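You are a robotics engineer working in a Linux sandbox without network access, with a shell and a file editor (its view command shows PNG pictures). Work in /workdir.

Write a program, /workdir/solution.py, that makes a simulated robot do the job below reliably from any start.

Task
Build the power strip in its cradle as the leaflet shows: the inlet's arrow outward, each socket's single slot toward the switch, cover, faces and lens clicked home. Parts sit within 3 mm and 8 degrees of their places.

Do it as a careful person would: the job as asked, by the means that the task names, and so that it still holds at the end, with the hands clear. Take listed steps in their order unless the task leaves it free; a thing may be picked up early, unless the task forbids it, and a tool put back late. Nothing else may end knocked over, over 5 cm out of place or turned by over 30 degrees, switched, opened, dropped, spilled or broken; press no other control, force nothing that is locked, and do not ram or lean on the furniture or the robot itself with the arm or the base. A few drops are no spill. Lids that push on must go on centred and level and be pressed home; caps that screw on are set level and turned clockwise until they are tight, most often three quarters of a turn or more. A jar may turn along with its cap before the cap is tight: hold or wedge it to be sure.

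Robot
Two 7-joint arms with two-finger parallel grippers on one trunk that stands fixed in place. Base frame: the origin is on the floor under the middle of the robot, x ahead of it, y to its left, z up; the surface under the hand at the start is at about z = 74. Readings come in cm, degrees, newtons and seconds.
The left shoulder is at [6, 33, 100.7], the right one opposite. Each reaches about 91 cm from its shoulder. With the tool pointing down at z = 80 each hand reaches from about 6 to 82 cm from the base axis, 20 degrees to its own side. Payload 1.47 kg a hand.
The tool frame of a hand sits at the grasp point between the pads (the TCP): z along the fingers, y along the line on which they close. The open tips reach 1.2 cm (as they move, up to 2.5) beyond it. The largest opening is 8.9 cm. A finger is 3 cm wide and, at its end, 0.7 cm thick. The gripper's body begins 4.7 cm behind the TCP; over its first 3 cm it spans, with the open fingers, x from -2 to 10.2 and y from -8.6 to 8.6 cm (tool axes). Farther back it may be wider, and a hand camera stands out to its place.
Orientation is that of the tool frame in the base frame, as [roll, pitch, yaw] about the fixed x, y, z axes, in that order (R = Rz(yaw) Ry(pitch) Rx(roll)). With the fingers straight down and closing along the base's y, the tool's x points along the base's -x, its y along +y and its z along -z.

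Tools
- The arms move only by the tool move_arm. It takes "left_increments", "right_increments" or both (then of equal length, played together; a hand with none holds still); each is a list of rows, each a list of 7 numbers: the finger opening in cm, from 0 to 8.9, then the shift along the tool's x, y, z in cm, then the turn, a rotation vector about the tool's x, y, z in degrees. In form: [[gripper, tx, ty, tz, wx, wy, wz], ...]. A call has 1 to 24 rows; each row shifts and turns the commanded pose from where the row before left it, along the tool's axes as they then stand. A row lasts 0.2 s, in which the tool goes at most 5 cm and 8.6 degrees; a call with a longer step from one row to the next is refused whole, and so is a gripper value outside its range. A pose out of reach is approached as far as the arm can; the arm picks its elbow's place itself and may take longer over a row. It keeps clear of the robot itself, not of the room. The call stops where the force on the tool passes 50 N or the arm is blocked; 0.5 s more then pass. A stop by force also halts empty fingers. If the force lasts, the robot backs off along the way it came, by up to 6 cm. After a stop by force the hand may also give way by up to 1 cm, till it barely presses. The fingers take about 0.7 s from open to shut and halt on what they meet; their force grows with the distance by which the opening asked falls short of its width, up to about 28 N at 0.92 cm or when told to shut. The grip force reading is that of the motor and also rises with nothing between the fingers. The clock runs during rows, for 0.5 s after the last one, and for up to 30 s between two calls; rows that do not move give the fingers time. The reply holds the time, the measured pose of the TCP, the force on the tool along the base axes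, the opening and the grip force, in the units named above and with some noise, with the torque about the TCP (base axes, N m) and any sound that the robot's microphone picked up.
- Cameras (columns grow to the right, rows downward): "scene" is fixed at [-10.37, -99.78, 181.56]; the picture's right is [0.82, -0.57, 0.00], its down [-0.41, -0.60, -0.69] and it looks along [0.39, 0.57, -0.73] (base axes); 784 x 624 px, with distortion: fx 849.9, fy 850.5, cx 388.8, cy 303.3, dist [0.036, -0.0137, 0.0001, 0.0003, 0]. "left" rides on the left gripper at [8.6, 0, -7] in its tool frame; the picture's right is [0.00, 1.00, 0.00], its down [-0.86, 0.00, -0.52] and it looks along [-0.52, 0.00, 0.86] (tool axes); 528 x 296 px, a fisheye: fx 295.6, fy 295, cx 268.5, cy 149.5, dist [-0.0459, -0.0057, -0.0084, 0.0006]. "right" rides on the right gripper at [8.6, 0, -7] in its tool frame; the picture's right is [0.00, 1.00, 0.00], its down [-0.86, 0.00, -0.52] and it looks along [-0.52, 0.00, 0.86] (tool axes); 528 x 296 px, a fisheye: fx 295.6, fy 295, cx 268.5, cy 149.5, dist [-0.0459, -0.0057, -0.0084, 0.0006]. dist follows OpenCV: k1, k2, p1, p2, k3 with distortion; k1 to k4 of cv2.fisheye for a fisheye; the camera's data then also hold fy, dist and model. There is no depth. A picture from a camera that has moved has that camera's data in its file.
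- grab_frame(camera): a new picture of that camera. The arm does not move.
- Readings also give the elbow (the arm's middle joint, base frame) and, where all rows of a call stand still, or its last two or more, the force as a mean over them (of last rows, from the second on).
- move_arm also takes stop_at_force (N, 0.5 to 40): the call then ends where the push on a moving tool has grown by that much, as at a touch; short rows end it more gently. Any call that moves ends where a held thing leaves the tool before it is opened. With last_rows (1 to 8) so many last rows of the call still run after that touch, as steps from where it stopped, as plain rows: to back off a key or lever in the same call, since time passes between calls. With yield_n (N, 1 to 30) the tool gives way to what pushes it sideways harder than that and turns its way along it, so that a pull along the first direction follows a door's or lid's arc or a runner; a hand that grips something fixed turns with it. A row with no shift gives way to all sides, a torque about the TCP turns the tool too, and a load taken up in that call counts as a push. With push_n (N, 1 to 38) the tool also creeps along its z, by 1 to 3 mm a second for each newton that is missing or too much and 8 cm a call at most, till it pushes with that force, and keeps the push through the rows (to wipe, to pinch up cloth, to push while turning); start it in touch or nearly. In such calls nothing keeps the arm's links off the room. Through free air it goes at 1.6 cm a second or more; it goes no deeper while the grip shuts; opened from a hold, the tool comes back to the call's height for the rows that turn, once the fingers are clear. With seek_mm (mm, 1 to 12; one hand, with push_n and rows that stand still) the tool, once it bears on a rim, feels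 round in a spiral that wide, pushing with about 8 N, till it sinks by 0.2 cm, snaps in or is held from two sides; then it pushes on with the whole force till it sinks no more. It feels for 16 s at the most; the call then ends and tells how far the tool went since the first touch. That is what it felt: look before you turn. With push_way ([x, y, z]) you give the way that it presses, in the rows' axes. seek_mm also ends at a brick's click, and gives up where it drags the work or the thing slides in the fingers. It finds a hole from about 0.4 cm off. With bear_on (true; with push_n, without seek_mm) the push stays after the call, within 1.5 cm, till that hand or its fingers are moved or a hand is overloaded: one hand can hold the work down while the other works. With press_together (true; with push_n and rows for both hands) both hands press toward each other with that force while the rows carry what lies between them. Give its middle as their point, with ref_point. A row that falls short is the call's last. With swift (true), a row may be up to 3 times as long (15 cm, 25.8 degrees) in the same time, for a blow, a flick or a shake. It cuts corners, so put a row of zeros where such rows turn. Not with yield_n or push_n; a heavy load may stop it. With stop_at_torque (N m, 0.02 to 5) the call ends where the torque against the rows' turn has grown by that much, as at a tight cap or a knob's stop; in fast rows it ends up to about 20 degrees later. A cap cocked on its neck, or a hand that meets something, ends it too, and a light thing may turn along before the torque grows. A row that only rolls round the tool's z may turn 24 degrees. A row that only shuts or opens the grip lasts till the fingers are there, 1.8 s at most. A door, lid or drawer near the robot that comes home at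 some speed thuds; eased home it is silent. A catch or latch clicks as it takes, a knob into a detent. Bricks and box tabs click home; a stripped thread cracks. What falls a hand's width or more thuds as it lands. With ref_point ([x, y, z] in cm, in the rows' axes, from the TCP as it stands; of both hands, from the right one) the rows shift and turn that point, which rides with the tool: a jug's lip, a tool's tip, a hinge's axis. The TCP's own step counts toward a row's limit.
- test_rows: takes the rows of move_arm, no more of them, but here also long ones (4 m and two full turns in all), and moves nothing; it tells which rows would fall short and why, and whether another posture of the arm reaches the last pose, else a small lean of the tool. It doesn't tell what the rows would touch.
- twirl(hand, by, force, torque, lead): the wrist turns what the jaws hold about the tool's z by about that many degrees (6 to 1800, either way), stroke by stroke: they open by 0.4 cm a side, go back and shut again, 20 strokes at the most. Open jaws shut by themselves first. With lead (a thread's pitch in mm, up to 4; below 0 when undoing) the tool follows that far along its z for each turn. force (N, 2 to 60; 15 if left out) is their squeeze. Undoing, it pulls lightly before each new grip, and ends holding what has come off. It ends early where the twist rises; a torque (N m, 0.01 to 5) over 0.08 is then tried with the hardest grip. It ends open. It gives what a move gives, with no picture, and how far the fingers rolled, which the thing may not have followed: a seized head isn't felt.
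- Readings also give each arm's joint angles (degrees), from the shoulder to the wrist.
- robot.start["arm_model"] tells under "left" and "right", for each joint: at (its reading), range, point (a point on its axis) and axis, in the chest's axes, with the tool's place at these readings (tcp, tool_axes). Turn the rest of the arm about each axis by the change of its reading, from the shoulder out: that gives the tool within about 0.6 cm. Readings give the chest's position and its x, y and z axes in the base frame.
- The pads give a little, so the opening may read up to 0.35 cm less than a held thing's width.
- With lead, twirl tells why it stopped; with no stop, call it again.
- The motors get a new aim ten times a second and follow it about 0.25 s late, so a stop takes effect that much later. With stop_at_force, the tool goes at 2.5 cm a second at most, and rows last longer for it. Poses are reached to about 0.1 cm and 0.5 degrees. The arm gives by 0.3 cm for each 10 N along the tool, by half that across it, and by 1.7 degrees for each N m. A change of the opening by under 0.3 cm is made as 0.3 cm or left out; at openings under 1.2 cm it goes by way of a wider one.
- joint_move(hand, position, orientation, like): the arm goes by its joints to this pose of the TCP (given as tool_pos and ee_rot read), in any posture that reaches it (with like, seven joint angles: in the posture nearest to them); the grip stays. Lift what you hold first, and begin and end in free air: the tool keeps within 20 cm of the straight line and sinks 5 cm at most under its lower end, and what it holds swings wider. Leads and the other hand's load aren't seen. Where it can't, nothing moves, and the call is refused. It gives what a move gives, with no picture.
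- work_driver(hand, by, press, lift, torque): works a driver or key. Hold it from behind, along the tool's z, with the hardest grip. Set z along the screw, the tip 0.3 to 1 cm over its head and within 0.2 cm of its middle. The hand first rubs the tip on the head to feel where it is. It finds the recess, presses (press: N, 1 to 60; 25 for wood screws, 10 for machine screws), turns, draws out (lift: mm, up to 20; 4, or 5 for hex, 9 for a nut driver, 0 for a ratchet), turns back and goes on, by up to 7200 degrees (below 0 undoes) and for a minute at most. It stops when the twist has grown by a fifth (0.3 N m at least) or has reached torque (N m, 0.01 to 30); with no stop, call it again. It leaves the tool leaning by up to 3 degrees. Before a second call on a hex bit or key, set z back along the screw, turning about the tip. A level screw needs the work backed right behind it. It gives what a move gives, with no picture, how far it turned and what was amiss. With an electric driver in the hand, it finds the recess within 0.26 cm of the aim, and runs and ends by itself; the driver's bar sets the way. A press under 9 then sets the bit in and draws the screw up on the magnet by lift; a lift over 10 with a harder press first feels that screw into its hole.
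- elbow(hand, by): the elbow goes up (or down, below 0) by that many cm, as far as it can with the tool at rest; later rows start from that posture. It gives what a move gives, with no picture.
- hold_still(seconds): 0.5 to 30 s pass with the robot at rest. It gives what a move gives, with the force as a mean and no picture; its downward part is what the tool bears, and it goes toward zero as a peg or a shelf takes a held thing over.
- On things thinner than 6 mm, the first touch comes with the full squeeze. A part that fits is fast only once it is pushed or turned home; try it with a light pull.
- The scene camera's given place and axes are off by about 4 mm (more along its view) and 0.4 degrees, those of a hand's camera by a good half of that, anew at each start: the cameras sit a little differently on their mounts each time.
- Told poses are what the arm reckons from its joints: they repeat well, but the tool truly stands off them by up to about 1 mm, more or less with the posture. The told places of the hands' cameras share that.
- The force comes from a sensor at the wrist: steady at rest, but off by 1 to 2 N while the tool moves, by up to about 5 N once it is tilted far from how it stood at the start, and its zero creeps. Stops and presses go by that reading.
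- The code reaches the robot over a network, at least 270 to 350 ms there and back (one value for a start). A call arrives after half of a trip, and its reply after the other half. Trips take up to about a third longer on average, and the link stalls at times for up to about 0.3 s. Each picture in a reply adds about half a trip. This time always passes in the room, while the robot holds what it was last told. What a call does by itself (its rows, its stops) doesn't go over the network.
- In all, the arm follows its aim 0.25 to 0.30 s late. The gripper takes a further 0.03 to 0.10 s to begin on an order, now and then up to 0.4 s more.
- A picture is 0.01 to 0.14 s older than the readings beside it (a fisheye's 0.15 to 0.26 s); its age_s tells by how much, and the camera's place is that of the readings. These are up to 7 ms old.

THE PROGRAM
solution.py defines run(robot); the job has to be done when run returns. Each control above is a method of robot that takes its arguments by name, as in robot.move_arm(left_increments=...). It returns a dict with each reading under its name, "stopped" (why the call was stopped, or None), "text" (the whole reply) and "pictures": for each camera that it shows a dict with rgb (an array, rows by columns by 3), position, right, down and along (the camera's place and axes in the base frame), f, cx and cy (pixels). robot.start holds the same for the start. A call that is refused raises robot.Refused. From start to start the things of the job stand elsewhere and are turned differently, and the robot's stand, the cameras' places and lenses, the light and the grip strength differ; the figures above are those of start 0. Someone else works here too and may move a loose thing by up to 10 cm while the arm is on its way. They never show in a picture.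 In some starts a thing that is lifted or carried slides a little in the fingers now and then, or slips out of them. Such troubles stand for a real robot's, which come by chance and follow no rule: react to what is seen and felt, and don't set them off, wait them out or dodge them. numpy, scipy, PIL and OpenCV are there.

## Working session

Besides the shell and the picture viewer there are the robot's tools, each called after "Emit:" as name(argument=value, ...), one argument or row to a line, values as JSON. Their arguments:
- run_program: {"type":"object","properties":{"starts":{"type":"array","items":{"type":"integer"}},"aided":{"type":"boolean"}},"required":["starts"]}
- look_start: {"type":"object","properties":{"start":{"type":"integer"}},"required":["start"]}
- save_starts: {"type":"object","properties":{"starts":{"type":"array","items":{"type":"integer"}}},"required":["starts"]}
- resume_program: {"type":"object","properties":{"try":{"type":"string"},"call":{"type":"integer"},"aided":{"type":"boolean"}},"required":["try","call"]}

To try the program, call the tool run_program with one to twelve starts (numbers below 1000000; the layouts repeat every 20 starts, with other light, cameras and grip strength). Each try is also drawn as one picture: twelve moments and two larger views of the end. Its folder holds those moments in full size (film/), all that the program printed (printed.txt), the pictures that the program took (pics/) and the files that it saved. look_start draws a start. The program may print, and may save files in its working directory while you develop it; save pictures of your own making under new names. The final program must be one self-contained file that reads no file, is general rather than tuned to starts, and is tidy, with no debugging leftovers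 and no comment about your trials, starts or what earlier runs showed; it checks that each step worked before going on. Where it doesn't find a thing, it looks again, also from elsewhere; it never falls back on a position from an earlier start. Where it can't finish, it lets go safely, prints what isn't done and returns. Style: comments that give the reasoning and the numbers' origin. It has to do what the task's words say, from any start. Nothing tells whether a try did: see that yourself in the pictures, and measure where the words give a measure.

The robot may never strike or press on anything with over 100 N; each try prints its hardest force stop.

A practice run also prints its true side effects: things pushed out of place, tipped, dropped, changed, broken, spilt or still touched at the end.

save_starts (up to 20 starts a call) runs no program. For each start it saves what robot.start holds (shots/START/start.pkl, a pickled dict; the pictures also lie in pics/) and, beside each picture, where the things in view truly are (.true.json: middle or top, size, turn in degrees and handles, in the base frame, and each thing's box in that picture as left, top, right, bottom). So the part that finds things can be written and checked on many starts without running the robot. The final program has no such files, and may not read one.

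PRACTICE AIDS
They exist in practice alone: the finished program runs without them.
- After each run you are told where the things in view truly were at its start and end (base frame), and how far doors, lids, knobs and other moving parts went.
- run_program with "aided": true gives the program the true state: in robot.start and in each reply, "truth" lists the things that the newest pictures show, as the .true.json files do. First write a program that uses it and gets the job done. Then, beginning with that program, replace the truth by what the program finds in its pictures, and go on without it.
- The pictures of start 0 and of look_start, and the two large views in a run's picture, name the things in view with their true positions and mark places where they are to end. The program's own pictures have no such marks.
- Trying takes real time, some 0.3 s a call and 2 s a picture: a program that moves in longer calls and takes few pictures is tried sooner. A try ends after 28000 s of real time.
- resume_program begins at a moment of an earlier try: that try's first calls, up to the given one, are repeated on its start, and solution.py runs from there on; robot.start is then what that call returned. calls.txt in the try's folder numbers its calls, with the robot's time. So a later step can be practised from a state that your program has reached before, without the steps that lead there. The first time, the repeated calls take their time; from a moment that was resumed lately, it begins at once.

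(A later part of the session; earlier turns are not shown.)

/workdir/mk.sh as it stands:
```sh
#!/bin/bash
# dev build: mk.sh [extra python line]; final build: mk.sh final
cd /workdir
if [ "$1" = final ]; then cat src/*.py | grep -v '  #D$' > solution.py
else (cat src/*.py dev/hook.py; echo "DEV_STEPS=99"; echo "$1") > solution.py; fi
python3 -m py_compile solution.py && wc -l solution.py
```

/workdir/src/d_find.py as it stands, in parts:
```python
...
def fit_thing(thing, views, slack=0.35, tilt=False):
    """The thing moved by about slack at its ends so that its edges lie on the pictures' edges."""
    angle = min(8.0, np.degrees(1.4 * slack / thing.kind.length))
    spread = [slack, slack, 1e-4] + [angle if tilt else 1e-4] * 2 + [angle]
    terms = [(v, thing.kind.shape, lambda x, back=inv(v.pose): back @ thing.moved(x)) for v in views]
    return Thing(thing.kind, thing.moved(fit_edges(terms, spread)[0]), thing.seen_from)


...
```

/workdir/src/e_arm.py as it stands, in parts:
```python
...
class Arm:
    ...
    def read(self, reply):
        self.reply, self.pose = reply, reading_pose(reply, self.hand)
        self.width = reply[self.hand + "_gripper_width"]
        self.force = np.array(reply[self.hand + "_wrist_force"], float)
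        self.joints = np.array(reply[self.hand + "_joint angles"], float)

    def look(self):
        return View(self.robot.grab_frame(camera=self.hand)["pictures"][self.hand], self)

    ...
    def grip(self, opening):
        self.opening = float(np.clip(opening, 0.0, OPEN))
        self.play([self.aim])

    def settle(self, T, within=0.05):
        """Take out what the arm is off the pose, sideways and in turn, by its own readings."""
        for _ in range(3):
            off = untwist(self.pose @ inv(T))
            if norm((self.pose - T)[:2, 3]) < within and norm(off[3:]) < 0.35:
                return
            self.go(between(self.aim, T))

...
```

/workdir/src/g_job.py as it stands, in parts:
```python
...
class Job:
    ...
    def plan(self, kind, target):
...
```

```bash
cd /workdir && cat src/e_arm.py src/f_bench.py
```

```text
# --------------------------------------------------------------------------------------------------
# The arms
# --------------------------------------------------------------------------------------------------

OPEN = 8.9


class Trouble(Exception):
    """A step did not work out; the text says how."""


class Kinematics:
    """One arm, from robot.start["arm_model"], used with its elbow straight up (third joint at 0)."""

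    def __init__(self, start, hand):
        model = start["arm_model"][hand]
        chest = np.eye(4)
        chest[:3, :3] = np.array(start["chest axes"], float).T
        chest[:3, 3] = start["chest position"]
        self.at = np.array(model["at"], float)
        self.limits = np.array(model["range"], float)
        self.points = apply(chest, model["point"])
        self.axes = np.array(model["axis"], float) @ chest[:3, :3].T
        self.axes /= norm(self.axes, axis=1, keepdims=True)
        self.tool = shift(*model["tcp"])
        self.tool[:3, :3] = Rotation.from_matrix(np.array(model["tool_axes"], float).T).as_matrix()
        self.tool = chest @ self.tool
        self.shoulder = self.points[0]

    def forward(self, q):
        """The tool's pose, and a point and the axis of each joint."""
        steps = Rotation.from_rotvec(self.axes * np.radians(q - self.at)[:, None]).as_matrix()
        T, points, axes = np.eye(4), np.zeros((7, 3)), np.zeros((7, 3))
        for i, step in enumerate(steps):
            points[i], axes[i] = apply(T, self.points[i]), T[:3, :3] @ self.axes[i]
            T[:3, 3] = points[i] - T[:3, :3] @ step @ self.points[i]
            T[:3, :3] = T[:3, :3] @ step
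        return T @ self.tool, points, axes

    def azimuth(self, T):
        d = T[:3, 3] - self.shoulder
        return np.degrees(np.arctan2(d[1], d[0]))

    def solve(self, T):
        """Joint angles for the pose, or None (damped least squares from a half-bent arm)."""
        q = np.array([self.azimuth(T) * self.axes[0, 2], 0, 0, 100, 0, 80, 0.0])
        now, _, axes = self.forward(q)
        q[6] = wrap((heading(T) - heading(now)) * np.sign(axes[6, 2]))
        for _ in range(20):
            now, points, axes = self.forward(q)
            error = np.r_[T[:3, 3] - now[:3, 3], 30 * cv2.Rodrigues(T[:3, :3] @ now[:3, :3].T)[0][:, 0]]
            if norm(error) < 0.05:
                return wrap(q)
            J = np.vstack([np.cross(axes, now[:3, 3] - points).T, 30 * axes.T])
            J[:, 2] = 0
            step = np.degrees(J.T @ np.linalg.solve(J @ J.T + 0.5 * np.eye(6), error))
            q += step * min(1.0, 25 / np.abs(step).max())
        return None

    def reaches(self, T, spare=1.0):
        """Whether all joints stay inside their range, with degrees to spare for a drifted elbow.

        The elbow is straight at 23 degrees, and the wrist would flip round where its bend passes 0.
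        """
        if abs(wrap(heading(T) - self.azimuth(T))) < 14 * spare:
            return False
        q, margins = self.solve(T), spare * np.array([10, 5, 0, 4, 10, 5, 17])
        return (q is not None and q[3] > 28 + 12 * spare and q[5] > 4 + 6 * spare
                and ((q > self.limits[:, 0] + margins) & (q < self.limits[:, 1] - margins)).all())


def reading_pose(reply, hand):
    T = shift(*reply[hand + "_tool_pos"])
    T[:3, :3] = Rotation.from_euler("xyz", reply[hand + "_ee_rot"], degrees=True).as_matrix()
    return T


def between(a, b, step=4.8):
    """Poses from a to b on a straight line, in steps that one row can take."""
    move, rotation = b[:3, 3] - a[:3, 3], untwist(inv(a) @ b)[3:]
    n = int(max(norm(move) / step, norm(rotation) / 8.2)) + 1
    return [shift(*(move * i / n)) @ a @ turn(*(rotation * i / n)) for i in range(1, n + 1)]


class Arm:
    def __init__(self, robot, hand):
        self.robot, self.hand = robot, hand
        self.side = 1 if hand == "left" else -1
        self.kinematics = Kinematics(robot.start, hand)
        self.lens = np.zeros(6)
        self.load = None  # (thing, its pose in the tool's frame) while the fingers hold it
        self.read(robot.start)
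        self.aim, self.opening = self.pose, min(self.width, OPEN)
        self.mount = inv(self.pose) @ told_pose(robot.start["pictures"][hand])

    def read(self, reply):
        self.reply, self.pose = reply, reading_pose(reply, self.hand)
        self.width = reply[self.hand + "_gripper_width"]
        self.force = np.array(reply[self.hand + "_wrist_force"], float)
        self.joints = np.array(reply[self.hand + "_joint angles"], float)

    def look(self):
        return View(self.robot.grab_frame(camera=self.hand)["pictures"][self.hand], self)

    def play(self, poses, **options):
        """Send the tool through the poses, one row each. Gives the reason if it was stopped."""
        steps = [untwist(inv(a) @ b) for a, b in zip([self.aim] + poses, poses)]
        for first in range(0, len(steps), 24):
            rows = [[float(v) for v in (self.opening, *step)] for step in steps[first:first + 24]]
            self.read(self.robot.move_arm(**{self.hand + "_increments": rows}, **options))
            self.aim = poses[first + len(rows) - 1]
            dbg_move(self, rows, options)  #D
            off = untwist(inv(self.aim) @ self.pose)
            short = "push_n" not in options and (norm(off[:3]) > 1.2 or norm(off[3:]) > 3)
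            if self.reply["stopped"] or short:
                self.aim = self.pose
                return self.reply["stopped"] or "the arm fell short"
        self.aim = self.pose  # rows count from the commanded pose, which this tells best
        return None

    def go(self, poses, **options):
        """The same where nothing should be in the way."""
        stopped = self.play(poses, **options)
        if stopped:
            raise Trouble(f"the {self.hand} hand was stopped: {stopped}")

    def rise(self, by):
        self.go(between(self.aim, shift(z=by) @ self.aim, 2.5))

    def grip(self, opening):
        self.opening = float(np.clip(opening, 0.0, OPEN))
        self.play([self.aim])

    def settle(self, T, within=0.05):
        """Take out what the arm is off the pose, sideways and in turn, by its own readings."""
        for _ in range(3):
            off = untwist(self.pose @ inv(T))
            if norm((self.pose - T)[:2, 3]) < within and norm(off[3:]) < 0.35:
                return
            self.go(between(self.aim, T))

    def swing(self, T):
        """To the pose by the joints, which also puts the elbow back on top. For an empty hand, high up."""
        angles = Rotation.from_matrix(T[:3, :3]).as_euler("xyz", degrees=True)
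        self.read(self.robot.joint_move(hand=self.hand, position=T[:3, 3].tolist(), orientation=angles.tolist(),
                                        like=self.kinematics.solve(T).tolist()))
        dbg("swing", self.hand, self.joints, self.reply["stopped"])  #D
        self.aim = self.pose

    def course(self, a, b):
        """Poses from a to b along a straight line, turning the way round that the last joint allows.

        That joint is at its stop where the camera faces the shoulder, so the hand's heading is counted
        from there, 0 to 360, and changes evenly.
        """
        azimuth = self.kinematics.azimuth
        round_a, round_b = ((heading(T) - azimuth(T)) % 360 for T in (a, b))
        path = []
        for t in np.linspace(0, 1, int(norm((b - a)[:3, 3]) / 4.5 + abs(round_b - round_a) / 30) + 2)[1:]:
            T = shift(*(a + (b - a) * t)[:3, 3])
            lean = lean_of(a) + (lean_of(b) - lean_of(a)) * t
            T = b if t == 1 else tool_pose(T[:3, 3], azimuth(T) + round_a + (round_b - round_a) * t, lean)
            path += between(path[-1] if path else a, T)
        return path


# --------------------------------------------------------------------------------------------------
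# What is known of the table
# --------------------------------------------------------------------------------------------------

class Bench:
    CELL = 0.5
    SPOTS = np.dstack(np.meshgrid(np.arange(0, 125, CELL), np.arange(-100, 100, CELL), indexing="ij"))

    def __init__(self):
        self.level = 74.0  # the task's rough figure, until a touch has measured it
        self.things = []
        self.bare = np.zeros(self.SPOTS.shape[:2], bool)  # where the table top has been seen
        self.stands = []  # tall things that are not of the kit, as shapes in the base frame

    def all_of(self, kind):
        return [t for t in self.things if t.kind is kind]

    def loose(self, kind):
        return [t for t in self.all_of(kind) if t.loose]

    def note(self, view, afresh=None):
        """Bring the list of things up to date with a picture; afresh is one to be found anew in it."""
        top = TopView(view, self.level)
        uv = top.cast(np.dstack([self.SPOTS, np.full(self.bare.shape, self.level)])).astype(np.float32)
        self.bare |= cv2.remap(top.labels, uv, None, cv2.INTER_NEAREST) == TABLE
        doubted = []
        for thing in sorted(self.things, key=lambda t: t.loose):
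            distance, long = norm(thing.middle - top.eye), thing.kind.length > 9
            if thing.loose and top.covers(thing):
                match = top.match(thing)
                if match.in_view > (0.3 if long else 0.9) and match.table > 0.45:
                    self.things.remove(thing)
                    dbg("gone", thing.kind.name, thing.middle, match[:-1])  #D
                    continue
                if not long and match.in_view > 0.99 and (thing is afresh or distance < 0.75 * thing.seen_from):
                    self.things.remove(thing)
                    doubted.append(thing)
                    continue
            top.take(thing)
        # Long things take long to look for, so that is done only while one is missing.
        kinds = [k for k in (CRADLE, SHELL, COVER, RAIL) if len(self.all_of(k)) < k.count]
        kinds += [RACK] * (RAIL in kinds and not self.all_of(REST))
        for thing in top.find(kinds + list(SMALL_KINDS)):
            self.add(thing, view)
        self.things += [t for t in doubted if t is not afresh and all(norm(t.middle - u.middle) > 2 for u in self.things)]
        dbg_view("note", view, self.things)  #D

    def add(self, thing, view):
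        if thing.kind is RACK:
            self.things.append(Thing(REST, thing.pose, thing.seen_from))
            rails = [fit_thing(Thing(RAIL, thing.pose @ T, thing.seen_from), [view]) for T in ON_REST]
            self.things += [rail for rail in rails if shows(view, rail)]
        elif all(norm(thing.middle - t.middle) > 1.2 for t in self.things):
            self.things.append(thing)

    def mark_stands(self):
        """Any large piece of the table that nothing of the kit accounts for is taken for the leaflet's stand.

        It gets the stand's 35 cm of height, and leans away from the robot by 14 degrees (the stand's is 17).
        """
        unknown = np.zeros(self.bare.shape, np.uint8)
        seen = cv2.morphologyEx(self.bare.astype(np.uint8), cv2.MORPH_OPEN, np.ones((5, 5)))
        cv2.fillConvexPoly(unknown, cv2.convexHull(cv2.findNonZero(seen)), 1)
        unknown[self.bare] = 0
        for thing in self.things:
            foot = apply(thing.pose, np.vstack(thing.kind.shape.solids))[:, :2] - self.SPOTS[0, 0]
            outline = cv2.convexHull((foot[:, ::-1] / self.CELL).round().astype(np.int32))
            cv2.fillConvexPoly(unknown, outline, 0)
            cv2.polylines(unknown, [outline], True, 0, 3)
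        count, number = cv2.connectedComponents(cv2.morphologyEx(unknown, cv2.MORPH_OPEN, np.ones((15, 15))))
        self.stands = []
        for n in range(1, count):
            foot = self.SPOTS[number == n]
            hull = ConvexHull(foot)
            lengths = norm(np.diff(foot[hull.simplices], axis=1)[:, 0], axis=1)
            front = hull.equations[np.argmax(-lengths * hull.equations[:, 0])]
            foot = foot[hull.vertices]
            depth = -(foot @ front[:2] + front[2])
            crest = foot - np.maximum(35 * np.tan(np.radians(14)) - depth, 0)[:, None] * front[:2]
            solid = np.vstack([np.insert(foot, 2, self.level, axis=1), np.insert(crest, 2, self.level + 35, axis=1)])
            self.stands.append(Shape([solid], step=1.0))
            dbg("stand", foot.tolist(), front)  #D

    def room_to_stands(self, shape, pose):
        return min([2.0] + [gap(stand, np.eye(4), shape, pose) for stand in self.stands])

    def room(self, shape, pose, skip=()):
        """How far a shape at that pose is from the nearest thing, up to 2 cm."""
        points = apply(pose, shape.points)
        low = points[points[:, 2] < self.level + 8]  # nothing of the kit stands higher
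        near = [t for t in self.things if t not in skip
                and norm(low - t.middle, axis=1).min(initial=99) < 0.75 * t.kind.length + 2]
        return min([self.room_to_stands(shape, pose)] + [gap(t.kind.shape, t.pose, shape, pose) for t in near])
```

```bash
cd /workdir && cat src/g_job.py dev/hook.py dev/lib.py
```

```text
# --------------------------------------------------------------------------------------------------
# The job
# --------------------------------------------------------------------------------------------------

# The leaflet's steps: what goes where, in the shell's frame.
STEPS = ([(SHELL, shift())]
         + [(RAIL, shift(RAIL_X, s * RAIL_Y, FLOOR)) for s in SIDES]
         + [(INLET, shift(INLET_X, 0, FLOOR)), (SWITCH, shift(SWITCH_X, 0, FLOOR)), (RESISTOR, shift(LAMP_X, 0, 1.0))]
         + [(BLOCK, shift(x, 0, FLOOR)) for x in SOCKETS]
         + [(SHUTTER, shift(x, 0, FLOOR + 1.7)) for x in SOCKETS]
         + [(COVER, shift(0, 0, RIM))]
         + [(FACE, shift(x, 0, RIM + 3.04 - 0.72)) for x in SOCKETS]
         + [(LENS, shift(LAMP_X, 0, RIM + 3.04 - 0.64))])
CLICKS = (COVER, FACE, LENS)
CLEAR = 7.0  # travelling height of the lowest point; the switch in the strip stands 5.5 cm high

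Plan = collections.namedtuple("Plan", "arm thing grasp width opening goal final")


def grasp_pose(kind, grip, flip, lean):
    """The tool's pose in the part's frame, with the part in the middle of the piece of pad that reaches it."""
    angle, width, height, along = grip
    side, tilt = (1 if lean >= 0 else -1), np.radians(max(abs(lean), 0.01))
    half = min(kind.shape.high[2] - height, 2.5) / 2
    middle = (min(half / np.tan(tilt), 3 / np.cos(tilt) - half * np.tan(tilt)) - half * np.tan(tilt)) / 2
    return (shift(along) @ turn(z=angle + flip) @ shift(side * middle, 0, height) @ turn(y=180 + lean)
            @ shift(1.5 * side, 0, -tip_reach(width)))


class Job:
    def __init__(self, robot):
        self.robot = robot
        self.arms = [Arm(robot, "right"), Arm(robot, "left")]
        self.bench = Bench()
        self.working = None  # the arm that is over the table; the other one waits at its side
        self.strip = None  # the shell's frame: where it is to go, then where it is

    # ---- Moving about -----------------------------------------------------------------------------

    def bodies(self, arm, T):
        """The hand and what it holds, as (shape, pose), with the tool at T."""
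        load = [(arm.load[0].kind.shape, T @ arm.load[1])] if arm.load else []
        return [(hand_shape(round(arm.width, 1)), T)] + load

    def raised(self, arm, T, height=CLEAR):
        lowest = min(apply(pose, shape.points)[:, 2].min() for shape, pose in self.bodies(arm, T))
        return shift(z=max(0.0, self.bench.level + height - lowest)) @ T

    def travel(self, arm, T):
        """Straight up, then across to over T, drawing in toward the shoulder where the leaflet is in the way."""
        self.use(arm)
        start, end = self.raised(arm, arm.aim), self.raised(arm, T)
        if start[2, 3] > arm.aim[2, 3] + 0.2:
            arm.rise(start[2, 3] - arm.aim[2, 3])

        def drawn_in(pose, by):
            way = (arm.kinematics.shoulder - pose[:3, 3]) * (1, 1, 0)
            return shift(*(way * min(by / norm(way), max(0.0, 1 - 30 / norm(way))))) @ pose

        for first, last in sorted(itertools.product((0, 8, 16, 30), repeat=2), key=sum):
            stops = [arm.aim] + [drawn_in(start, first)] * (first > 0) + [drawn_in(end, last)] * (last > 0) + [end]
            path = sum((arm.course(a, b) for a, b in zip(stops, stops[1:])), [])
            need = min(1.5, *(self.bench.room_to_stands(*b) - 0.1 for P in (start, end) for b in self.bodies(arm, P)))
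            if (all(self.bench.room_to_stands(*b) > need for P in path for b in self.bodies(arm, P))
                    and all(arm.kinematics.reaches(P, 0.3) for P in path[1::2])):
                return arm.go(path)
        raise Trouble("no free way for the hand")

    def waiting_pose(self, arm):
        spot = arm.kinematics.shoulder + (27, 17 * arm.side, 0)
        return tool_pose((spot[0], spot[1], self.bench.level + 32), arm.kinematics.azimuth(shift(*spot)) + 180)

    def use(self, arm):
        """One arm at a time works over the table. Elbows drift over many moves and are set right here."""
        if self.working not in (None, arm):
            self.park()
        self.working = arm

    def park(self):
        arm = self.working
        self.travel(arm, self.waiting_pose(arm))
        if abs(arm.joints[2]) > 10:
            arm.swing(self.waiting_pose(arm))
        self.working = None

    def lower(self, arm, T, force=6.0):
        """Down to T slowly enough to stop at a touch. Gives how far above T it ended."""
        stopped = arm.play(between(arm.aim, T, 0.5), stop_at_force=force)
        return arm.pose[2, 3] - T[2, 3] if stopped else 0.0

    def look_from(self, arm, T):
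        self.travel(arm, T)
        if arm.aim[2, 3] > T[2, 3] + 0.2 and self.lower(arm, T):
            raise Trouble("the hand met something on its way down to look")
        return arm.look()

    def viewpoint(self, arm, point, distance, yaw, lean):
        """The tool's pose that has the point in the middle of the picture, or None if it cannot be there."""
        T = tool_pose((0, 0, 0), yaw, lean)
        T = shift(*(point - apply(T @ arm.mount, (0, 0, distance)))) @ T
        free = self.bench.room(hand_shape(OPEN), T) > 1.5
        return T if free and arm.kinematics.reaches(T) and arm.kinematics.reaches(self.raised(arm, T)) else None

    # ---- Taking stock -----------------------------------------------------------------------------

    def survey(self):
        """Pictures straight down from 48 cm, where the fingertips pass over anything up to 35 cm high."""
        views = []
        for arm in self.arms:
            arm.rise(max(0.0, self.bench.level + 38 - arm.pose[2, 3]))
        for arm in sorted(self.arms, key=lambda a: -a.side * a.pose[1, 3]):
            arm.swing(shift(z=6) @ self.waiting_pose(arm))
        for arm in self.arms[::-1]:
            arm.grip(OPEN)
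            for x, y in ((40, 27), (67, 27)) if arm.side > 0 else ((40, -42), (67, -42), (67, -10), (42, -10)):
                T = self.viewpoint(arm, np.array([x, y, self.bench.level]), 48, 180, 31)
                views.append(self.look_from(arm, T))
                self.bench.note(views[-1])
        self.bench.mark_stands()
        return views

    def touch_level(self, arm, cradle):
        """The table's height, from a touch of the shut fingertips on the cradle's plate."""
        yaw = heading(cradle.pose) + 90
        T = tool_pose(apply(cradle.pose, (-6, 0, PLATE + tip_reach(0))), yaw + 180 * (wrap(yaw) ** 2 < 90 ** 2))
        self.travel(arm, T)
        arm.grip(0)
        self.lower(arm, shift(z=1.0) @ T)
        if not arm.play(between(arm.aim, shift(z=-1.0) @ T, 0.1), stop_at_force=3.0):
            raise Trouble("the cradle's plate was not felt")
        level = arm.pose[2, 3] - tip_reach(0) - PLATE
        dbg("level", arm.hand, level, arm.force)  #D
        arm.rise(CLEAR)
        arm.grip(OPEN)
        return level

    def calibrate(self, arm, cradle, views):
        """Find how the camera truly sits on the hand, from the cradle seen from several sides and heights."""
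        views = [v for v in views if v.arm is arm]
        for end, rounds in ((-14, (90, 180, 270)), (14, (240, 120))):
            point = apply(cradle.pose, (end, 0, PLATE))
            for around in rounds:
                T = self.viewpoint(arm, point, 15.5, arm.kinematics.azimuth(shift(*point)) + around, 0)
                if T is not None:
                    views.append(self.look_from(arm, T))
        terms = [(v, CRADLE.shape, lambda x, told=v.told: inv(told @ twist(x[:6]))
                  @ cradle.moved([x[6], x[7], 0, 0, 0, x[8]])) for v in views]
        x, error, counts = fit_edges(terms, [0.3] * 6 + [0.5, 0.5, 1.0])
        dbg("calibrated", arm.hand, x, error * 100, counts.tolist())  #D
        arm.lens = x[:6]
        cradle.pose = cradle.moved([x[6], x[7], 0, 0, 0, x[8]])
        dbg("cradle", cradle.pose[:3, 3], heading(cradle.pose))  #D
        for v in views: dbg_view("cal", v, [cradle])  #D

    def take_stock(self):
        views = self.survey()
        if not self.bench.all_of(CRADLE):
            raise Trouble("the cradle was not found")
        cradle = self.bench.all_of(CRADLE)[0]
        right, left = self.arms
        change = self.touch_level(right, cradle) - self.bench.level
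        self.bench.level += change
        for thing in self.bench.things:
            thing.pose = shift(z=change) @ thing.pose
        self.touch_level(left, cradle)  #D
        for arm in (left, right):
            self.calibrate(arm, cradle, views)
        self.strip = cradle.pose @ shift(z=PLATE)
        dbg_things(self.bench.things)  #D

    # ---- Choosing a grasp -------------------------------------------------------------------------

    def pick_room(self, arm, thing, grasp, width):
        """(cost, opening) for taking the thing that way, or None."""
        T = thing.pose @ grasp
        if not (arm.kinematics.reaches(T) and arm.kinematics.reaches(shift(z=CLEAR) @ T)):
            return None
        for spare, cost in ((1.8, 0.0), (0.9, 1.0)):
            room = self.bench.room(hand_shape(round(width + spare, 1)), T, [thing])
            if room > 0.1:
                return cost + 4 * max(0.0, 0.6 - room), width + spare
        return None

    def can_put(self, arm, thing, grasp, width, goal):
        T = goal @ grasp
        return (arm.kinematics.reaches(T) and arm.kinematics.reaches(shift(z=CLEAR) @ T)
                and self.bench.room(hand_shape(round(width + 0.6, 1)), T, [thing]) > 0.03)

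    def direct_plan(self, thing, target):
        """The best way to carry the thing straight to its place, as (cost, plan), or None."""
        kind, best = thing.kind, None
        options = [(0.2 * abs(lean) + 0.3 * n * (kind is not LENS) + 0.5 * (arm is not self.working), arm, grip, flip, lean)
                   for arm in self.arms for n, grip in enumerate(kind.grips) for flip in (0, 180)
                   for lean in (0, 8, -8, 16, -16)]
        for cost, arm, grip, flip, lean in sorted(options, key=lambda o: o[0]):
            if best and best[0] <= cost:
                break
            grasp = grasp_pose(kind, grip, flip, lean)
            pick = self.pick_room(arm, thing, grasp, grip[1])
            if pick and (not best or cost + pick[0] < best[0]):
                goals = [target @ turn(z=360 * i / kind.turns) for i in range(kind.turns)]
                goals.sort(key=lambda g: -self.bench.room(hand_shape(round(grip[1] + 0.6, 1)), g @ grasp, [thing]).round(1))
                goal = next((g for g in goals if self.can_put(arm, thing, grasp, grip[1], g)), None)
                if goal is not None:
                    best = cost + pick[0], Plan(arm, thing, grasp, grip[1], pick[1], goal, True)
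        return best

    def relay_plan(self, thing, target):
        """A way to set the thing down on the table where a hand can take it on to its place, or None."""
        kind, bench = thing.kind, self.bench
        picks = []
        for lean in (0, 10, -10, 20, -20, 30, 40):
            for arm, (angle, width, height, along), flip in itertools.product(self.arms, kind.grips, (0, 180)):
                low = min(height, max(0.25, kind.shape.high[2] - 2.0))
                grasp = grasp_pose(kind, (angle, width, low, along), flip, lean)
                pick = self.pick_room(arm, thing, grasp, width)
                if pick:
                    picks.append((0.1 * abs(lean) + pick[0], arm, grasp, width, pick[1]))
            if len(picks) > 3:
                break
        bare = cv2.distanceTransform(cv2.morphologyEx(bench.bare.astype(np.uint8), cv2.MORPH_CLOSE, np.ones((3, 3))),
                                     cv2.DIST_L2, 3)[::4, ::4] * bench.CELL
        spots = bench.SPOTS[::4, ::4][bare > 4.0]
        wish = np.array([45.0, target[1, 3] + 8])
        for spot in spots[np.argsort(norm(spots - wish, axis=1))][:400]:
            for angle in (0, 90, 180, 270):
                goal = shift(spot[0], spot[1], bench.level) @ turn(z=heading(target) + angle)
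                if bench.room(kind.shape, goal, [thing]) < 2.0:
                    continue
                for _, arm, grasp, width, opening in sorted(picks, key=lambda p: p[0])[:6]:
                    if self.can_put(arm, thing, grasp, width, goal):
                        was, thing.pose = thing.pose, goal
                        onward = self.direct_plan(thing, target)
                        thing.pose = was
                        if onward and onward[0] < 1.5:
                            return Plan(arm, thing, grasp, width, opening, goal, False)
                        break
        return None

    def plan(self, kind, target):
        things = self.bench.loose(kind)
        if not things:
            raise Trouble(f"no {kind.name} was found")
        direct = [p for p in (self.direct_plan(t, target) for t in things) if p]
        if direct:
            return min(direct, key=lambda p: p[0])[1]
        for thing in things:
            plan = self.relay_plan(thing, target)
            if plan:
                return plan
        raise Trouble(f"no hand can get at the {kind.name}")

    # ---- Picking and placing ----------------------------------------------------------------------

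    def look_closely(self, plan):
        """From over the thing. Gives it as now seen, or None if it is no longer there."""
        arm, old = plan.arm, plan.thing
        self.use(arm)
        arm.opening = plan.opening
        view = self.look_from(arm, self.raised(arm, old.pose @ plan.grasp, CLEAR + 5 * (old.kind.length > 9)))
        self.bench.note(view, old)
        thing = min(self.bench.loose(old.kind), key=lambda t: norm(t.middle - old.middle), default=None)
        if thing is None or norm(thing.middle - old.middle) > 2.5:
            return None
        thing.pose = fit_thing(thing, [view], 0.5).pose
        dbg_view("close", view, [thing])  #D
        dbg("close", thing.kind.name, thing.middle, heading(thing.pose), edge_support(view, thing).mean())  #D
        if not shows(view, thing):
            self.bench.things.remove(thing)
            return None
        if thing.kind.turns > 1:  # of the ways round that look alike, the one it was planned with
            period = 360 / thing.kind.turns
            thing.pose = thing.pose @ turn(z=period * round(wrap(heading(old.pose) - heading(thing.pose)) / period))
        return thing

    def pick(self, plan):
        arm, thing = plan.arm, plan.thing
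        T = thing.pose @ plan.grasp
        self.travel(arm, T)
        if self.lower(arm, T) > 0.15:
            raise Trouble(f"the fingers met something beside the {thing.kind.name}")
        arm.settle(T, 0.1)
        view = arm.look()
        seen = fit_thing(thing, [view], 0.15)
        dbg_view("bottom", view, [seen])  #D
        dbg("bottom", seen.middle - thing.middle, heading(seen.pose) - heading(thing.pose), edge_support(view, seen).mean())  #D
        if not shows(view, seen):
            raise Trouble(f"the {thing.kind.name} is not between the fingers")
        arm.grip(plan.width - 1.2)
        if not -0.45 < arm.width - plan.width < 0.2:
            raise Trouble(f"the fingers shut to {arm.width:.1f} cm on the {thing.kind.name}")
        # The pads square the part up and centre it; along them it stays where it stood.
        x = untwist(inv(plan.grasp) @ inv(thing.pose) @ arm.pose)
        arm.load = thing, twist([-x[0], 0, -x[2], 0, -x[4], 0]) @ inv(plan.grasp)
        self.bench.things.remove(thing)
        dbg("held", arm.width, x)  #D

    def sight(self, arm, goal):
        """One picture shows both the part in the fingers and the strip under it, so most errors cancel.

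        Gives the tool's pose that brings the part to its goal.
        """
        thing, held = arm.load
        view, below = arm.look(), None
        middle = shift(*apply(held, thing.kind.middle))
        below = copy.copy(view)
        below.screens = view.screens + [(thing.kind.shape, view.tool @ held)]

        def in_hand(x):
            return middle @ twist(x[:6]) @ inv(middle) @ held

        def offset(x):
            return shift(*view.tool[:3, 3]) @ twist([x[6], x[7], 0, 0, 0, x[8]]) @ shift(*-view.tool[:3, 3])

        back = inv(view.pose)
        terms = [(view, thing.kind.shape, lambda x: back @ view.tool @ in_hand(x))]
        fixed = [t for t in self.bench.things if not t.loose]
        for t in fixed:
            under = copy.copy(below)
            under.screens = below.screens + [(u.kind.shape, u.pose) for u in fixed if u is not t]
            terms.append((under, t.kind.shape, lambda x, t=t: back @ offset(x) @ t.pose))
        x, error, counts = fit_edges(terms, [0.15, 0.08, 0.05, 0.3, 1.5, 0.3, 0.05, 0.05, 0.1])
        dbg("sight", x, error * 100, counts.tolist())  #D
        dbg_terms("sight", view, terms, x)  #D
        arm.load = thing, in_hand(x)
        return offset(x) @ goal @ inv(in_hand(x))

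    def let_go(self, arm, pose):
        thing = arm.load[0]
        arm.grip(arm.width + 0.7)
        arm.load, thing.pose = None, pose
        self.bench.things.append(thing)

    def put(self, plan):
        arm, thing = plan.arm, plan.thing
        T = plan.goal @ inv(arm.load[1])
        self.travel(arm, T)
        if self.lower(arm, shift(z=2.0 + (thing.kind is COVER)) @ T):
            raise Trouble(f"the {thing.kind.name} met something over its place")
        T = self.sight(arm, plan.goal)
        arm.settle(shift(z=arm.aim[2, 3] - T[2, 3]) @ T)
        arm.play(between(arm.aim, shift(z=-0.25) @ T, 0.15), stop_at_force=5.0)
        dbg("seat", thing.kind.name, (arm.pose - T)[:3, 3], untwist(arm.pose @ inv(T))[3:], arm.force, arm.reply["text"][-200:])  #D
        self.let_go(arm, plan.goal)
        arm.rise(4.0)
        arm.grip(OPEN)
        view = arm.look()
        seen = fit_thing(thing, [view], 0.2, True)
        dbg("after", untwist(inv(thing.pose) @ seen.pose), edge_support(view, seen).mean())  #D
        dbg_view("after", view, [seen])  #D
        if plan.final:
            thing.loose = False
        if thing.kind is SHELL and plan.final:
            thing.pose = self.strip = fit_thing(thing, [view], 0.05).pose

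    def fit_part(self, kind, place):
        for _ in range(8):
            plan = self.plan(kind, self.strip @ place)
            dbg("PLAN", kind.name, plan.arm.hand, plan.thing.middle, "yaw", heading(plan.thing.pose @ plan.grasp), "lean", lean_of(plan.grasp), plan.width, plan.opening, plan.goal[:3, 3], plan.final)  #D
            was = plan.thing.pose
            thing = self.look_closely(plan)
            if thing is None:
                continue
            plan = plan._replace(thing=thing)
            if abs(wrap(heading(thing.pose) - heading(was))) > 12 or not self.pick_room(plan.arm, thing, plan.grasp, plan.width):
                continue
            self.pick(plan)
            self.put(plan)
            if plan.final:
                return
        raise Trouble(f"the {kind.name} could not be fitted")

    def build(self):
        self.take_stock()
        for kind, place in STEPS[:DEV_STEPS]:
            self.fit_part(kind, place)
        self.park()


def run(robot):
    try:
        Job(robot).build()
    except Trouble as trouble:
        print("Not done:", trouble)


import pickle, time, traceback
np.set_printoptions(precision=2, suppress=True, linewidth=220)
DEV = dict(n=0, t0=time.time(), calls=0, robot=None, log=[])
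def dbg(*a):
    print('[%d]' % DEV['calls'], *[round(float(x), 2) if isinstance(x, (float, np.floating)) else x for x in a], flush=True)
def dbg_move(arm, rows, options):
    off = np.r_[(arm.pose - arm.aim)[:3, 3], untwist(arm.pose @ inv(arm.aim))[3:]]
    extra = {k: v for k, v in arm.reply.items() if not k.startswith(('left', 'right', 'chest')) and k not in ('text', 'time_s', 'stopped', 'pictures')}
    print('    .%d' % DEV['calls'], arm.hand[0], len(rows), options or '', arm.pose[:3, 3], 'off', off, 'F', arm.force, 'w', arm.width, 'J', arm.joints[[2, 3, 6]].round(), arm.reply['stopped'] or '', extra or '', flush=True)
def _draw(view, sets, tag, labels=()):
    k = 2
    im = cv2.resize((255 * (view.rgb / 255.) ** .7).astype(np.uint8), None, fx=k, fy=k, interpolation=cv2.INTER_CUBIC)
    for n, uv in enumerate(sets):
        for u in uv: cv2.circle(im, tuple(int(round(a * 16)) for a in (u + .5) * k - .5), 7, (255, 0, 255) if n == 0 or labels else (0, 255, 0), -1, cv2.LINE_AA, 4)
        if labels and len(uv): cv2.putText(im, labels[n], tuple(int(a) for a in uv.min(0) * k), 0, .45, (255, 255, 0), 1)
    cv2.imwrite('v%03d_%s.jpg' % (DEV['calls'], tag), im[..., ::-1], [cv2.IMWRITE_JPEG_QUALITY, 88])
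def _keep(tag, view, things, **more):
    d = {k: v for k, v in view.data.items() if k != 'rgb'}
    d['png'] = cv2.imencode('.png', view.rgb)[1]
    rec = dict(tag=tag, call=DEV['calls'], pic=d, hand=view.arm.hand, lens=view.arm.lens.copy(), mount=view.arm.mount, width=view.arm.width,
               things=[(t.kind.name, t.pose.copy(), t.loose, t.seen_from) for t in things], **more)
    with open('log.pkl', 'ab') as f: pickle.dump(rec, f)
def dbg_view(tag, view, things):
    _draw(view, [seen_edges(view, t.kind.shape, inv(view.pose) @ t.pose)[2] for t in things], tag, [t.kind.name.split()[-1][:5] for t in things])
    _keep(tag, view, things)
def dbg_terms(tag, view, terms, x):
    _draw(view, [seen_edges(v, s, p(x))[2] for v, s, p in terms], tag)
    job = DEV['job']
    _keep(tag, view, job.bench.things, load=view.arm.load and (view.arm.load[0].kind.name, view.arm.load[1]))
def dbg_things(things):
    for t in things: dbg('  thing', t.kind.name, t.middle, heading(t.pose), t.seen_from, t.loose)
class _Robot:
    def __init__(s, r): s._r = r; s.start = r.start; s.Refused = r.Refused
    def __getattr__(s, n):
        f = getattr(s._r, n)
        def g(**k):
            DEV['calls'] += 1
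            return f(**k)
        return g
_run = run
_init = Job.__init__
def _init2(self, robot):
    DEV['job'] = self; _init(self, robot)
Job.__init__ = _init2
def run(robot):
    try: _run(_Robot(robot))
    except Exception: print(traceback.format_exc())
    print('real time', round(time.time() - DEV['t0']), 'cpu', round(time.process_time()))
import pickle,json,sys,glob,time
for f in sorted(glob.glob('/workdir/src/*.py')): exec(compile(open(f).read(),f,'exec'))
np.set_printoptions(precision=2,suppress=True,linewidth=200)
NAMES={'lower shell':SHELL,'strip cover':COVER,'contact rail':RAIL,'mains inlet':INLET,'rocker switch':SWITCH,'sleeved resistor':RESISTOR,'contact block':BLOCK,'safety shutter':SHUTTER,'socket face':FACE}
class FakeArm:
    def __init__(s,st,h):
        s.lens=np.zeros(6); s.width=8.9; p=st['pictures'][h]
        T=shift(*st[h+'_tool_pos']); T[:3,:3]=Rotation.from_euler('xyz',st[h+'_ee_rot'],degrees=True).as_matrix()
        C=shift(*p['position']); C[:3,:3]=Rotation.from_matrix(np.array([p['right'],p['down'],p['along']]).T).as_matrix()
        s.mount=inv(T)@C
def draw(v,things,scale=2,gam=.8,label=True):
    im=cv2.resize((255*(v.rgb/255.)**gam).astype(np.uint8),None,fx=scale,fy=scale,interpolation=cv2.INTER_CUBIC)
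    for t in things:
        idx,_,uv,n=seen_edges(v,t.kind.shape,inv(v.pose)@t.pose)
        for u in uv: cv2.circle(im,tuple(int(round(a*16)) for a in (u+.5)*scale-.5),8,(255,0,255),-1,cv2.LINE_AA,4)
        if label and len(uv): cv2.putText(im,t.kind.name.split()[-1][:5],tuple(int(a) for a in uv.min(0)*scale),0,.45,(255,255,0),1)
    return im
def sheet(ims,cols,fn='/tmp/a.png'):
    ims=list(ims)+[ims[0]*0]*(-len(ims)%cols)
    cv2.imwrite(fn,np.vstack([np.hstack(ims[i:i+cols]) for i in range(0,len(ims),cols)])[...,::-1])
PAL=np.zeros((65,3),np.uint8); PAL[[1,2,4,8,16,32,64]]=[(40,80,160),(220,220,220),(60,60,60),(255,0,0),(230,180,0),(0,220,0),(160,0,160)]
def dbg(*a): print(*[round(float(x), 2) if isinstance(x, (float, np.floating)) else x for x in a])
def dbg_view(*a): pass
def dbg_terms(*a): pass
def dbg_things(*a): pass
KINDS={k.name:k for k in list(globals().values()) if isinstance(k,Kind)}
class A0: pass
def records(run):
    d=glob.glob('/workdir/runs/%03d_*'%run)[0]; out=[]
    with open(d+'/log.pkl','rb') as f:
        while True:
            try: out.append(pickle.load(f))
            except EOFError: return out
def view_of(r,arm=None):
    if arm is None: arm=A0(); arm.lens=r['lens']
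    arm.mount=r['mount']; arm.width=r['width']; arm.hand=r['hand']
    return View({**r['pic'],'rgb':cv2.imdecode(r['pic']['png'],1)},arm)
def things_of(r):
    out=[]
    for n,p,l,sf in r['things']: t=Thing(KINDS[n],p,sf); t.loose=l; out.append(t)
    return out
```

```bash
cd /workdir && ls pics start0/pics runs/008_start0 | head -80; cat dev/sh.py dev/t4.py
```

```text
pics:

runs/008_start0:
calls.txt
film
film.png
log.pkl
pics
printed.txt
solution.py
v007_note.jpg
v009_note.jpg
v013_note.jpg
v015_note.jpg
v017_note.jpg
v019_note.jpg
v043_cal.jpg
v064_cal.jpg
v067_close.jpg
v067_note.jpg
v072_bottom.jpg

start0/pics:
000_left.json
000_left.png
000_right.json
000_right.png
000_scene.json
000_scene.png
import sys,glob,cv2,numpy as np
# sh.py RUN cols pattern...
d=glob.glob('/workdir/runs/%03d_*'%int(sys.argv[1]))[0]; cols=int(sys.argv[2])
fs=sum([sorted(glob.glob(f'{d}/v{p}*.jpg')) for p in sys.argv[3:]],[])
ims=[]
for f in fs:
    im=cv2.imread(f); cv2.putText(im,f.split('/')[-1][:-4],(5,20),0,.7,(0,255,255),2)
    w=min(1056,1800//cols); ims.append(cv2.resize(im,(w,w*592//1056),interpolation=cv2.INTER_AREA))
ims+=[ims[0]*0]*(-len(ims)%cols)
cv2.imwrite('/tmp/a.png',np.vstack([np.hstack(ims[i:i+cols]) for i in range(0,len(ims),cols)]))
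exec(open('/workdir/dev/lib.py').read())
R=records(8); rng=np.random.default_rng(1)
for r in R:
    if r['tag'] in('close','bottom'):
        v=view_of(r); t=things_of(r)[0]
        for i in range(6):
            t0=time.time(); u=Thing(t.kind,t.moved(rng.normal(size=6)*[.4,.4,0,0,0,1])); f=fit_thing(u,[v],.5); print(r['tag'],f.middle,round(heading(f.pose),2),edge_support(v,f).mean().round(2),round(time.time()-t0,2))
for h in('left','right'):
    arm=A0(); arm.lens=np.zeros(6); rs=[r for r in R if r['tag']=='cal' and r['hand']==h]; views=[view_of(r,arm) for r in rs]
    for i in range(3):
        cradle=things_of(rs[0])[0]; cradle.pose=cradle.moved(rng.normal(size=6)*[.3,.3,0,0,0,.3])
        terms = [(v, CRADLE.shape, lambda x, told=v.told: inv(told @ twist(x[:6])) @ cradle.moved([x[6], x[7], 0, 0, 0, x[8]])) for v in views]
        x, error, counts = fit_edges(terms, [0.3] * 6 + [0.5, 0.5, 1.0]); P=cradle.moved([x[6], x[7], 0, 0, 0, x[8]]); print(h,x[:6],P[:2,3],round(heading(P),2),(counts[:,1]/counts[:,0]))
b=Bench()
for r in R[:6]:
    t0=time.time(); b.note(view_of(r)); print(len(b.things),time.time()-t0)
```

View /workdir/start0/pics/000_scene.png

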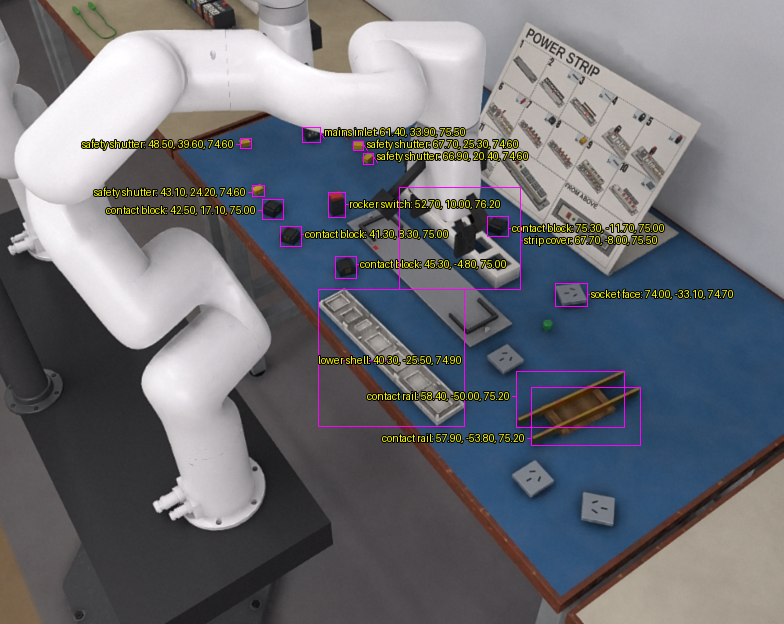

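```bash
cd /workdir && python3 - <<'E'
import re
s=open('src/g_job.py').read()
s=s.replace('''        arm.settle(T, 0.1)
        view = arm.look()
        seen = fit_thing(thing, [view], 0.15)
''','''        view = arm.look()
        seen = fit_thing(thing, [view], 0.25)
''')
s=s.replace('''        arm.grip(plan.width - 1.2)
''','''        thing.pose = seen.pose
        arm.settle(thing.pose @ plan.grasp, 0.1)
        arm.grip(plan.width - 1.2)
''')
open('src/g_job.py','w').write(s)
E
./mk.sh DEV_STEPS=6
```

```text
1366 solution.py
```

Emit:
run_program(
  starts=[0],
)

```text
start 0: the program ran to its end; ended at 369 s after 186 calls; force stops 0; side effects: none; picture: runs/009_start0/film.png
truly, at the start (base frame, cm): lower shell middle [40.3, -25.5, 74.9], turned -87.0 degrees; contact rail middle [58.4, -50.0, 75.2], turned -7.0 degrees; contact rail middle [57.9, -53.8, 75.2], turned -7.0 degrees; mains inlet middle [61.4, 33.9, 75.5], turned 78.0 degrees; rocker switch middle [52.7, 10.0, 76.2], turned -101.0 degrees; sleeved resistor middle [67.9, 30.0, 74.5], turned 147.0 degrees; contact block middle [42.5, 17.1, 75.0], turned 23.0 degrees; safety shutter middle [48.5, 39.6, 74.6], turned -105.0 degrees; contact block middle [45.3, -4.8, 75.0], turned 168.0 degrees; safety shutter middle [67.7, 25.3, 74.6], turned 52.0 degrees; contact block middle [75.3, -11.7, 75.0], turned 23.0 degrees; safety shutter middle [43.1, 24.2, 74.6], turned 93.0 degrees; contact block middle [41.3, 8.3, 75.0], turned -60.0 degrees; safety shutter middle [66.9, 20.4, 74.6], turned -70.0 degrees; strip cover middle [67.7, -8.0, 75.5], turned -91.0 degrees; socket face middle [74.0, -33.1, 74.7], turned -24.0 degrees
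truly, at the end (base frame, cm): lower shell middle [56.8, -13.4, 75.7], turned -90.0 degrees; contact rail middle [58.7, -18.8, 76.4], turned 90.0 degrees; contact rail middle [54.9, -18.5, 75.9], turned 90.0 degrees; mains inlet middle [56.9, 0.8, 76.6], turned -90.0 degrees; rocker switch middle [56.8, -3.2, 77.9], turned 90.0 degrees; sleeved resistor middle [56.8, -6.6, 76.4], turned -90.0 degrees; contact block middle [42.5, 17.1, 75.0], turned 23.0 degrees; safety shutter middle [48.5, 39.6, 74.6], turned -105.0 degrees; contact block middle [45.3, -4.8, 75.0], turned 168.0 degrees; safety shutter middle [67.7, 25.3, 74.6], turned 52.0 degrees; contact block middle [75.3, -11.7, 75.0], turned 23.0 degrees; safety shutter middle [43.1, 24.2, 74.6], turned 93.0 degrees; contact block middle [41.3, 8.3, 75.0], turned -60.0 degrees; safety shutter middle [66.9, 20.4, 74.6], turned -70.0 degrees; strip cover middle [67.7, -8.0, 75.5], turned -91.0 degrees; socket face middle [74.0, -33.1, 74.7], turned -24.0 degrees
 0.16]
    .172 l 3  [67.94 29.93 83.65] off [-0.04 -0.04 -0.08 -0.   -0.   -0.  ] F [-0.2 -0.2 -0.1] w 1.0 J [-3. 87. 58.]  
    .173 l 24  [59.55  2.44 83.54] off [-0.04 -0.05 -0.17  0.12 -0.19  0.36] F [-0.1  0.1 -0.2] w 1.0 J [ 34.  88. -76.]  
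    .174 l 8  [56.9  -6.63 83.58] off [ 0.09  0.02 -0.15  0.2  -0.3   0.23] F [ 0.3  0.2 -0.5] w 1.0 J [  42.   77. -124.]  
    .175 l 7 {'stop_at_force': 6.0} [56.77 -6.7  80.63] off [-0.04 -0.05  0.15  0.1  -0.2  -0.17] F [ 0.   0.1 -0.1] w 1.0 J [  41.   79. -123.]  
[176] sight [-0.06  0.03 -0.    0.    0.28  0.01  0.11  0.12  0.12] [  4.67   4.05   4.82  30.   128.53  29.91   0.35   0.5    2.19] [[15, 9], [429, 261], [621, 470], [165, 156], [134, 38], [185, 149], [195, 79]]
    .177 l 1  [56.87 -6.56 80.61] off [ 0.02  0.   -0.02 -0.3   0.38  0.2 ] F [ 0.  -0.2 -0.3] w 1.0 J [  42.   79. -123.]  
    .178 l 1  [56.89 -6.53 80.6 ] off [ 0.04  0.03 -0.03  0.2   0.08  0.2 ] F [ 0.  -0.2 -0.1] w 1.0 J [  41.   79. -123.]  
    .179 l 16 {'stop_at_force': 5.0} [56.91 -6.51 78.79] off [ 0.06  0.05  0.56 -0.1  -0.32 -0.3 ] F [-0.4 -0.3  0.5] w 1.0 J [  40.   80. -123.] stopped in row 16 (left hand): the force on the tool changed by as much as was asked; the commanded pose now lies on the row's line, as far along as the tool got {'stopped in row 16 (left hand)': "the force on the tool changed by as much as was asked; the commanded pose now lies on the row's line, as far along as the tool got"}
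[179] seat resistor [0.06 0.05 0.31] [-0.1  -0.32 -0.3 ] [-0.4 -0.3  0.5] .0], [0.0, 1.0, 0.0], [0.0, 0.0, 1.0]]
stopped in row 16 (left hand): the force on the tool changed by as much as was asked; the commanded pose now lies on the row's line, as far along as the tool got
    .180 l 1  [56.91 -6.51 78.78] off [ 0.    0.   -0.01  0.   -0.   -0.  ] F [-0.2 -0.2  0.1] w 1.68 J [  40.   80. -123.]  
    .181 l 2  [56.86 -6.48 82.74] off [-0.05  0.03 -0.04  0.   -0.   -0.  ] F [ 0.1 -0.1 -0.3] w 1.68 J [  42.   79. -124.]  
    .182 l 1  [56.89 -6.49 82.74] off [ 0.03 -0.01  0.    0.   -0.   -0.  ] F [0. 0. 0.] w 8.88 J [  42.   79. -124.]  
[183] after [-0.17  0.14  0.   -3.34  0.47 -0.27] 0.65
    .184 l 24  [42.45 27.3  96.78] off [-0.1  -0.09  0.08  0.06 -0.19  0.19] F [-0.3  0.  -0.1] w 8.88 J [ 33. 136. -68.]  
    .185 l 16  [ 32.93  49.92 106.2 ] off [-0.06 -0.06  0.2  -0.19  0.12  0.2 ] F [ 0.1  0.  -0.1] w 8.88 J [ 20. 130. -11.]  
[186] swing left [-31.5 -31.4  -0.4 130.5  -0.3  80.8   0.5] None
real time 368 cpu 13
```

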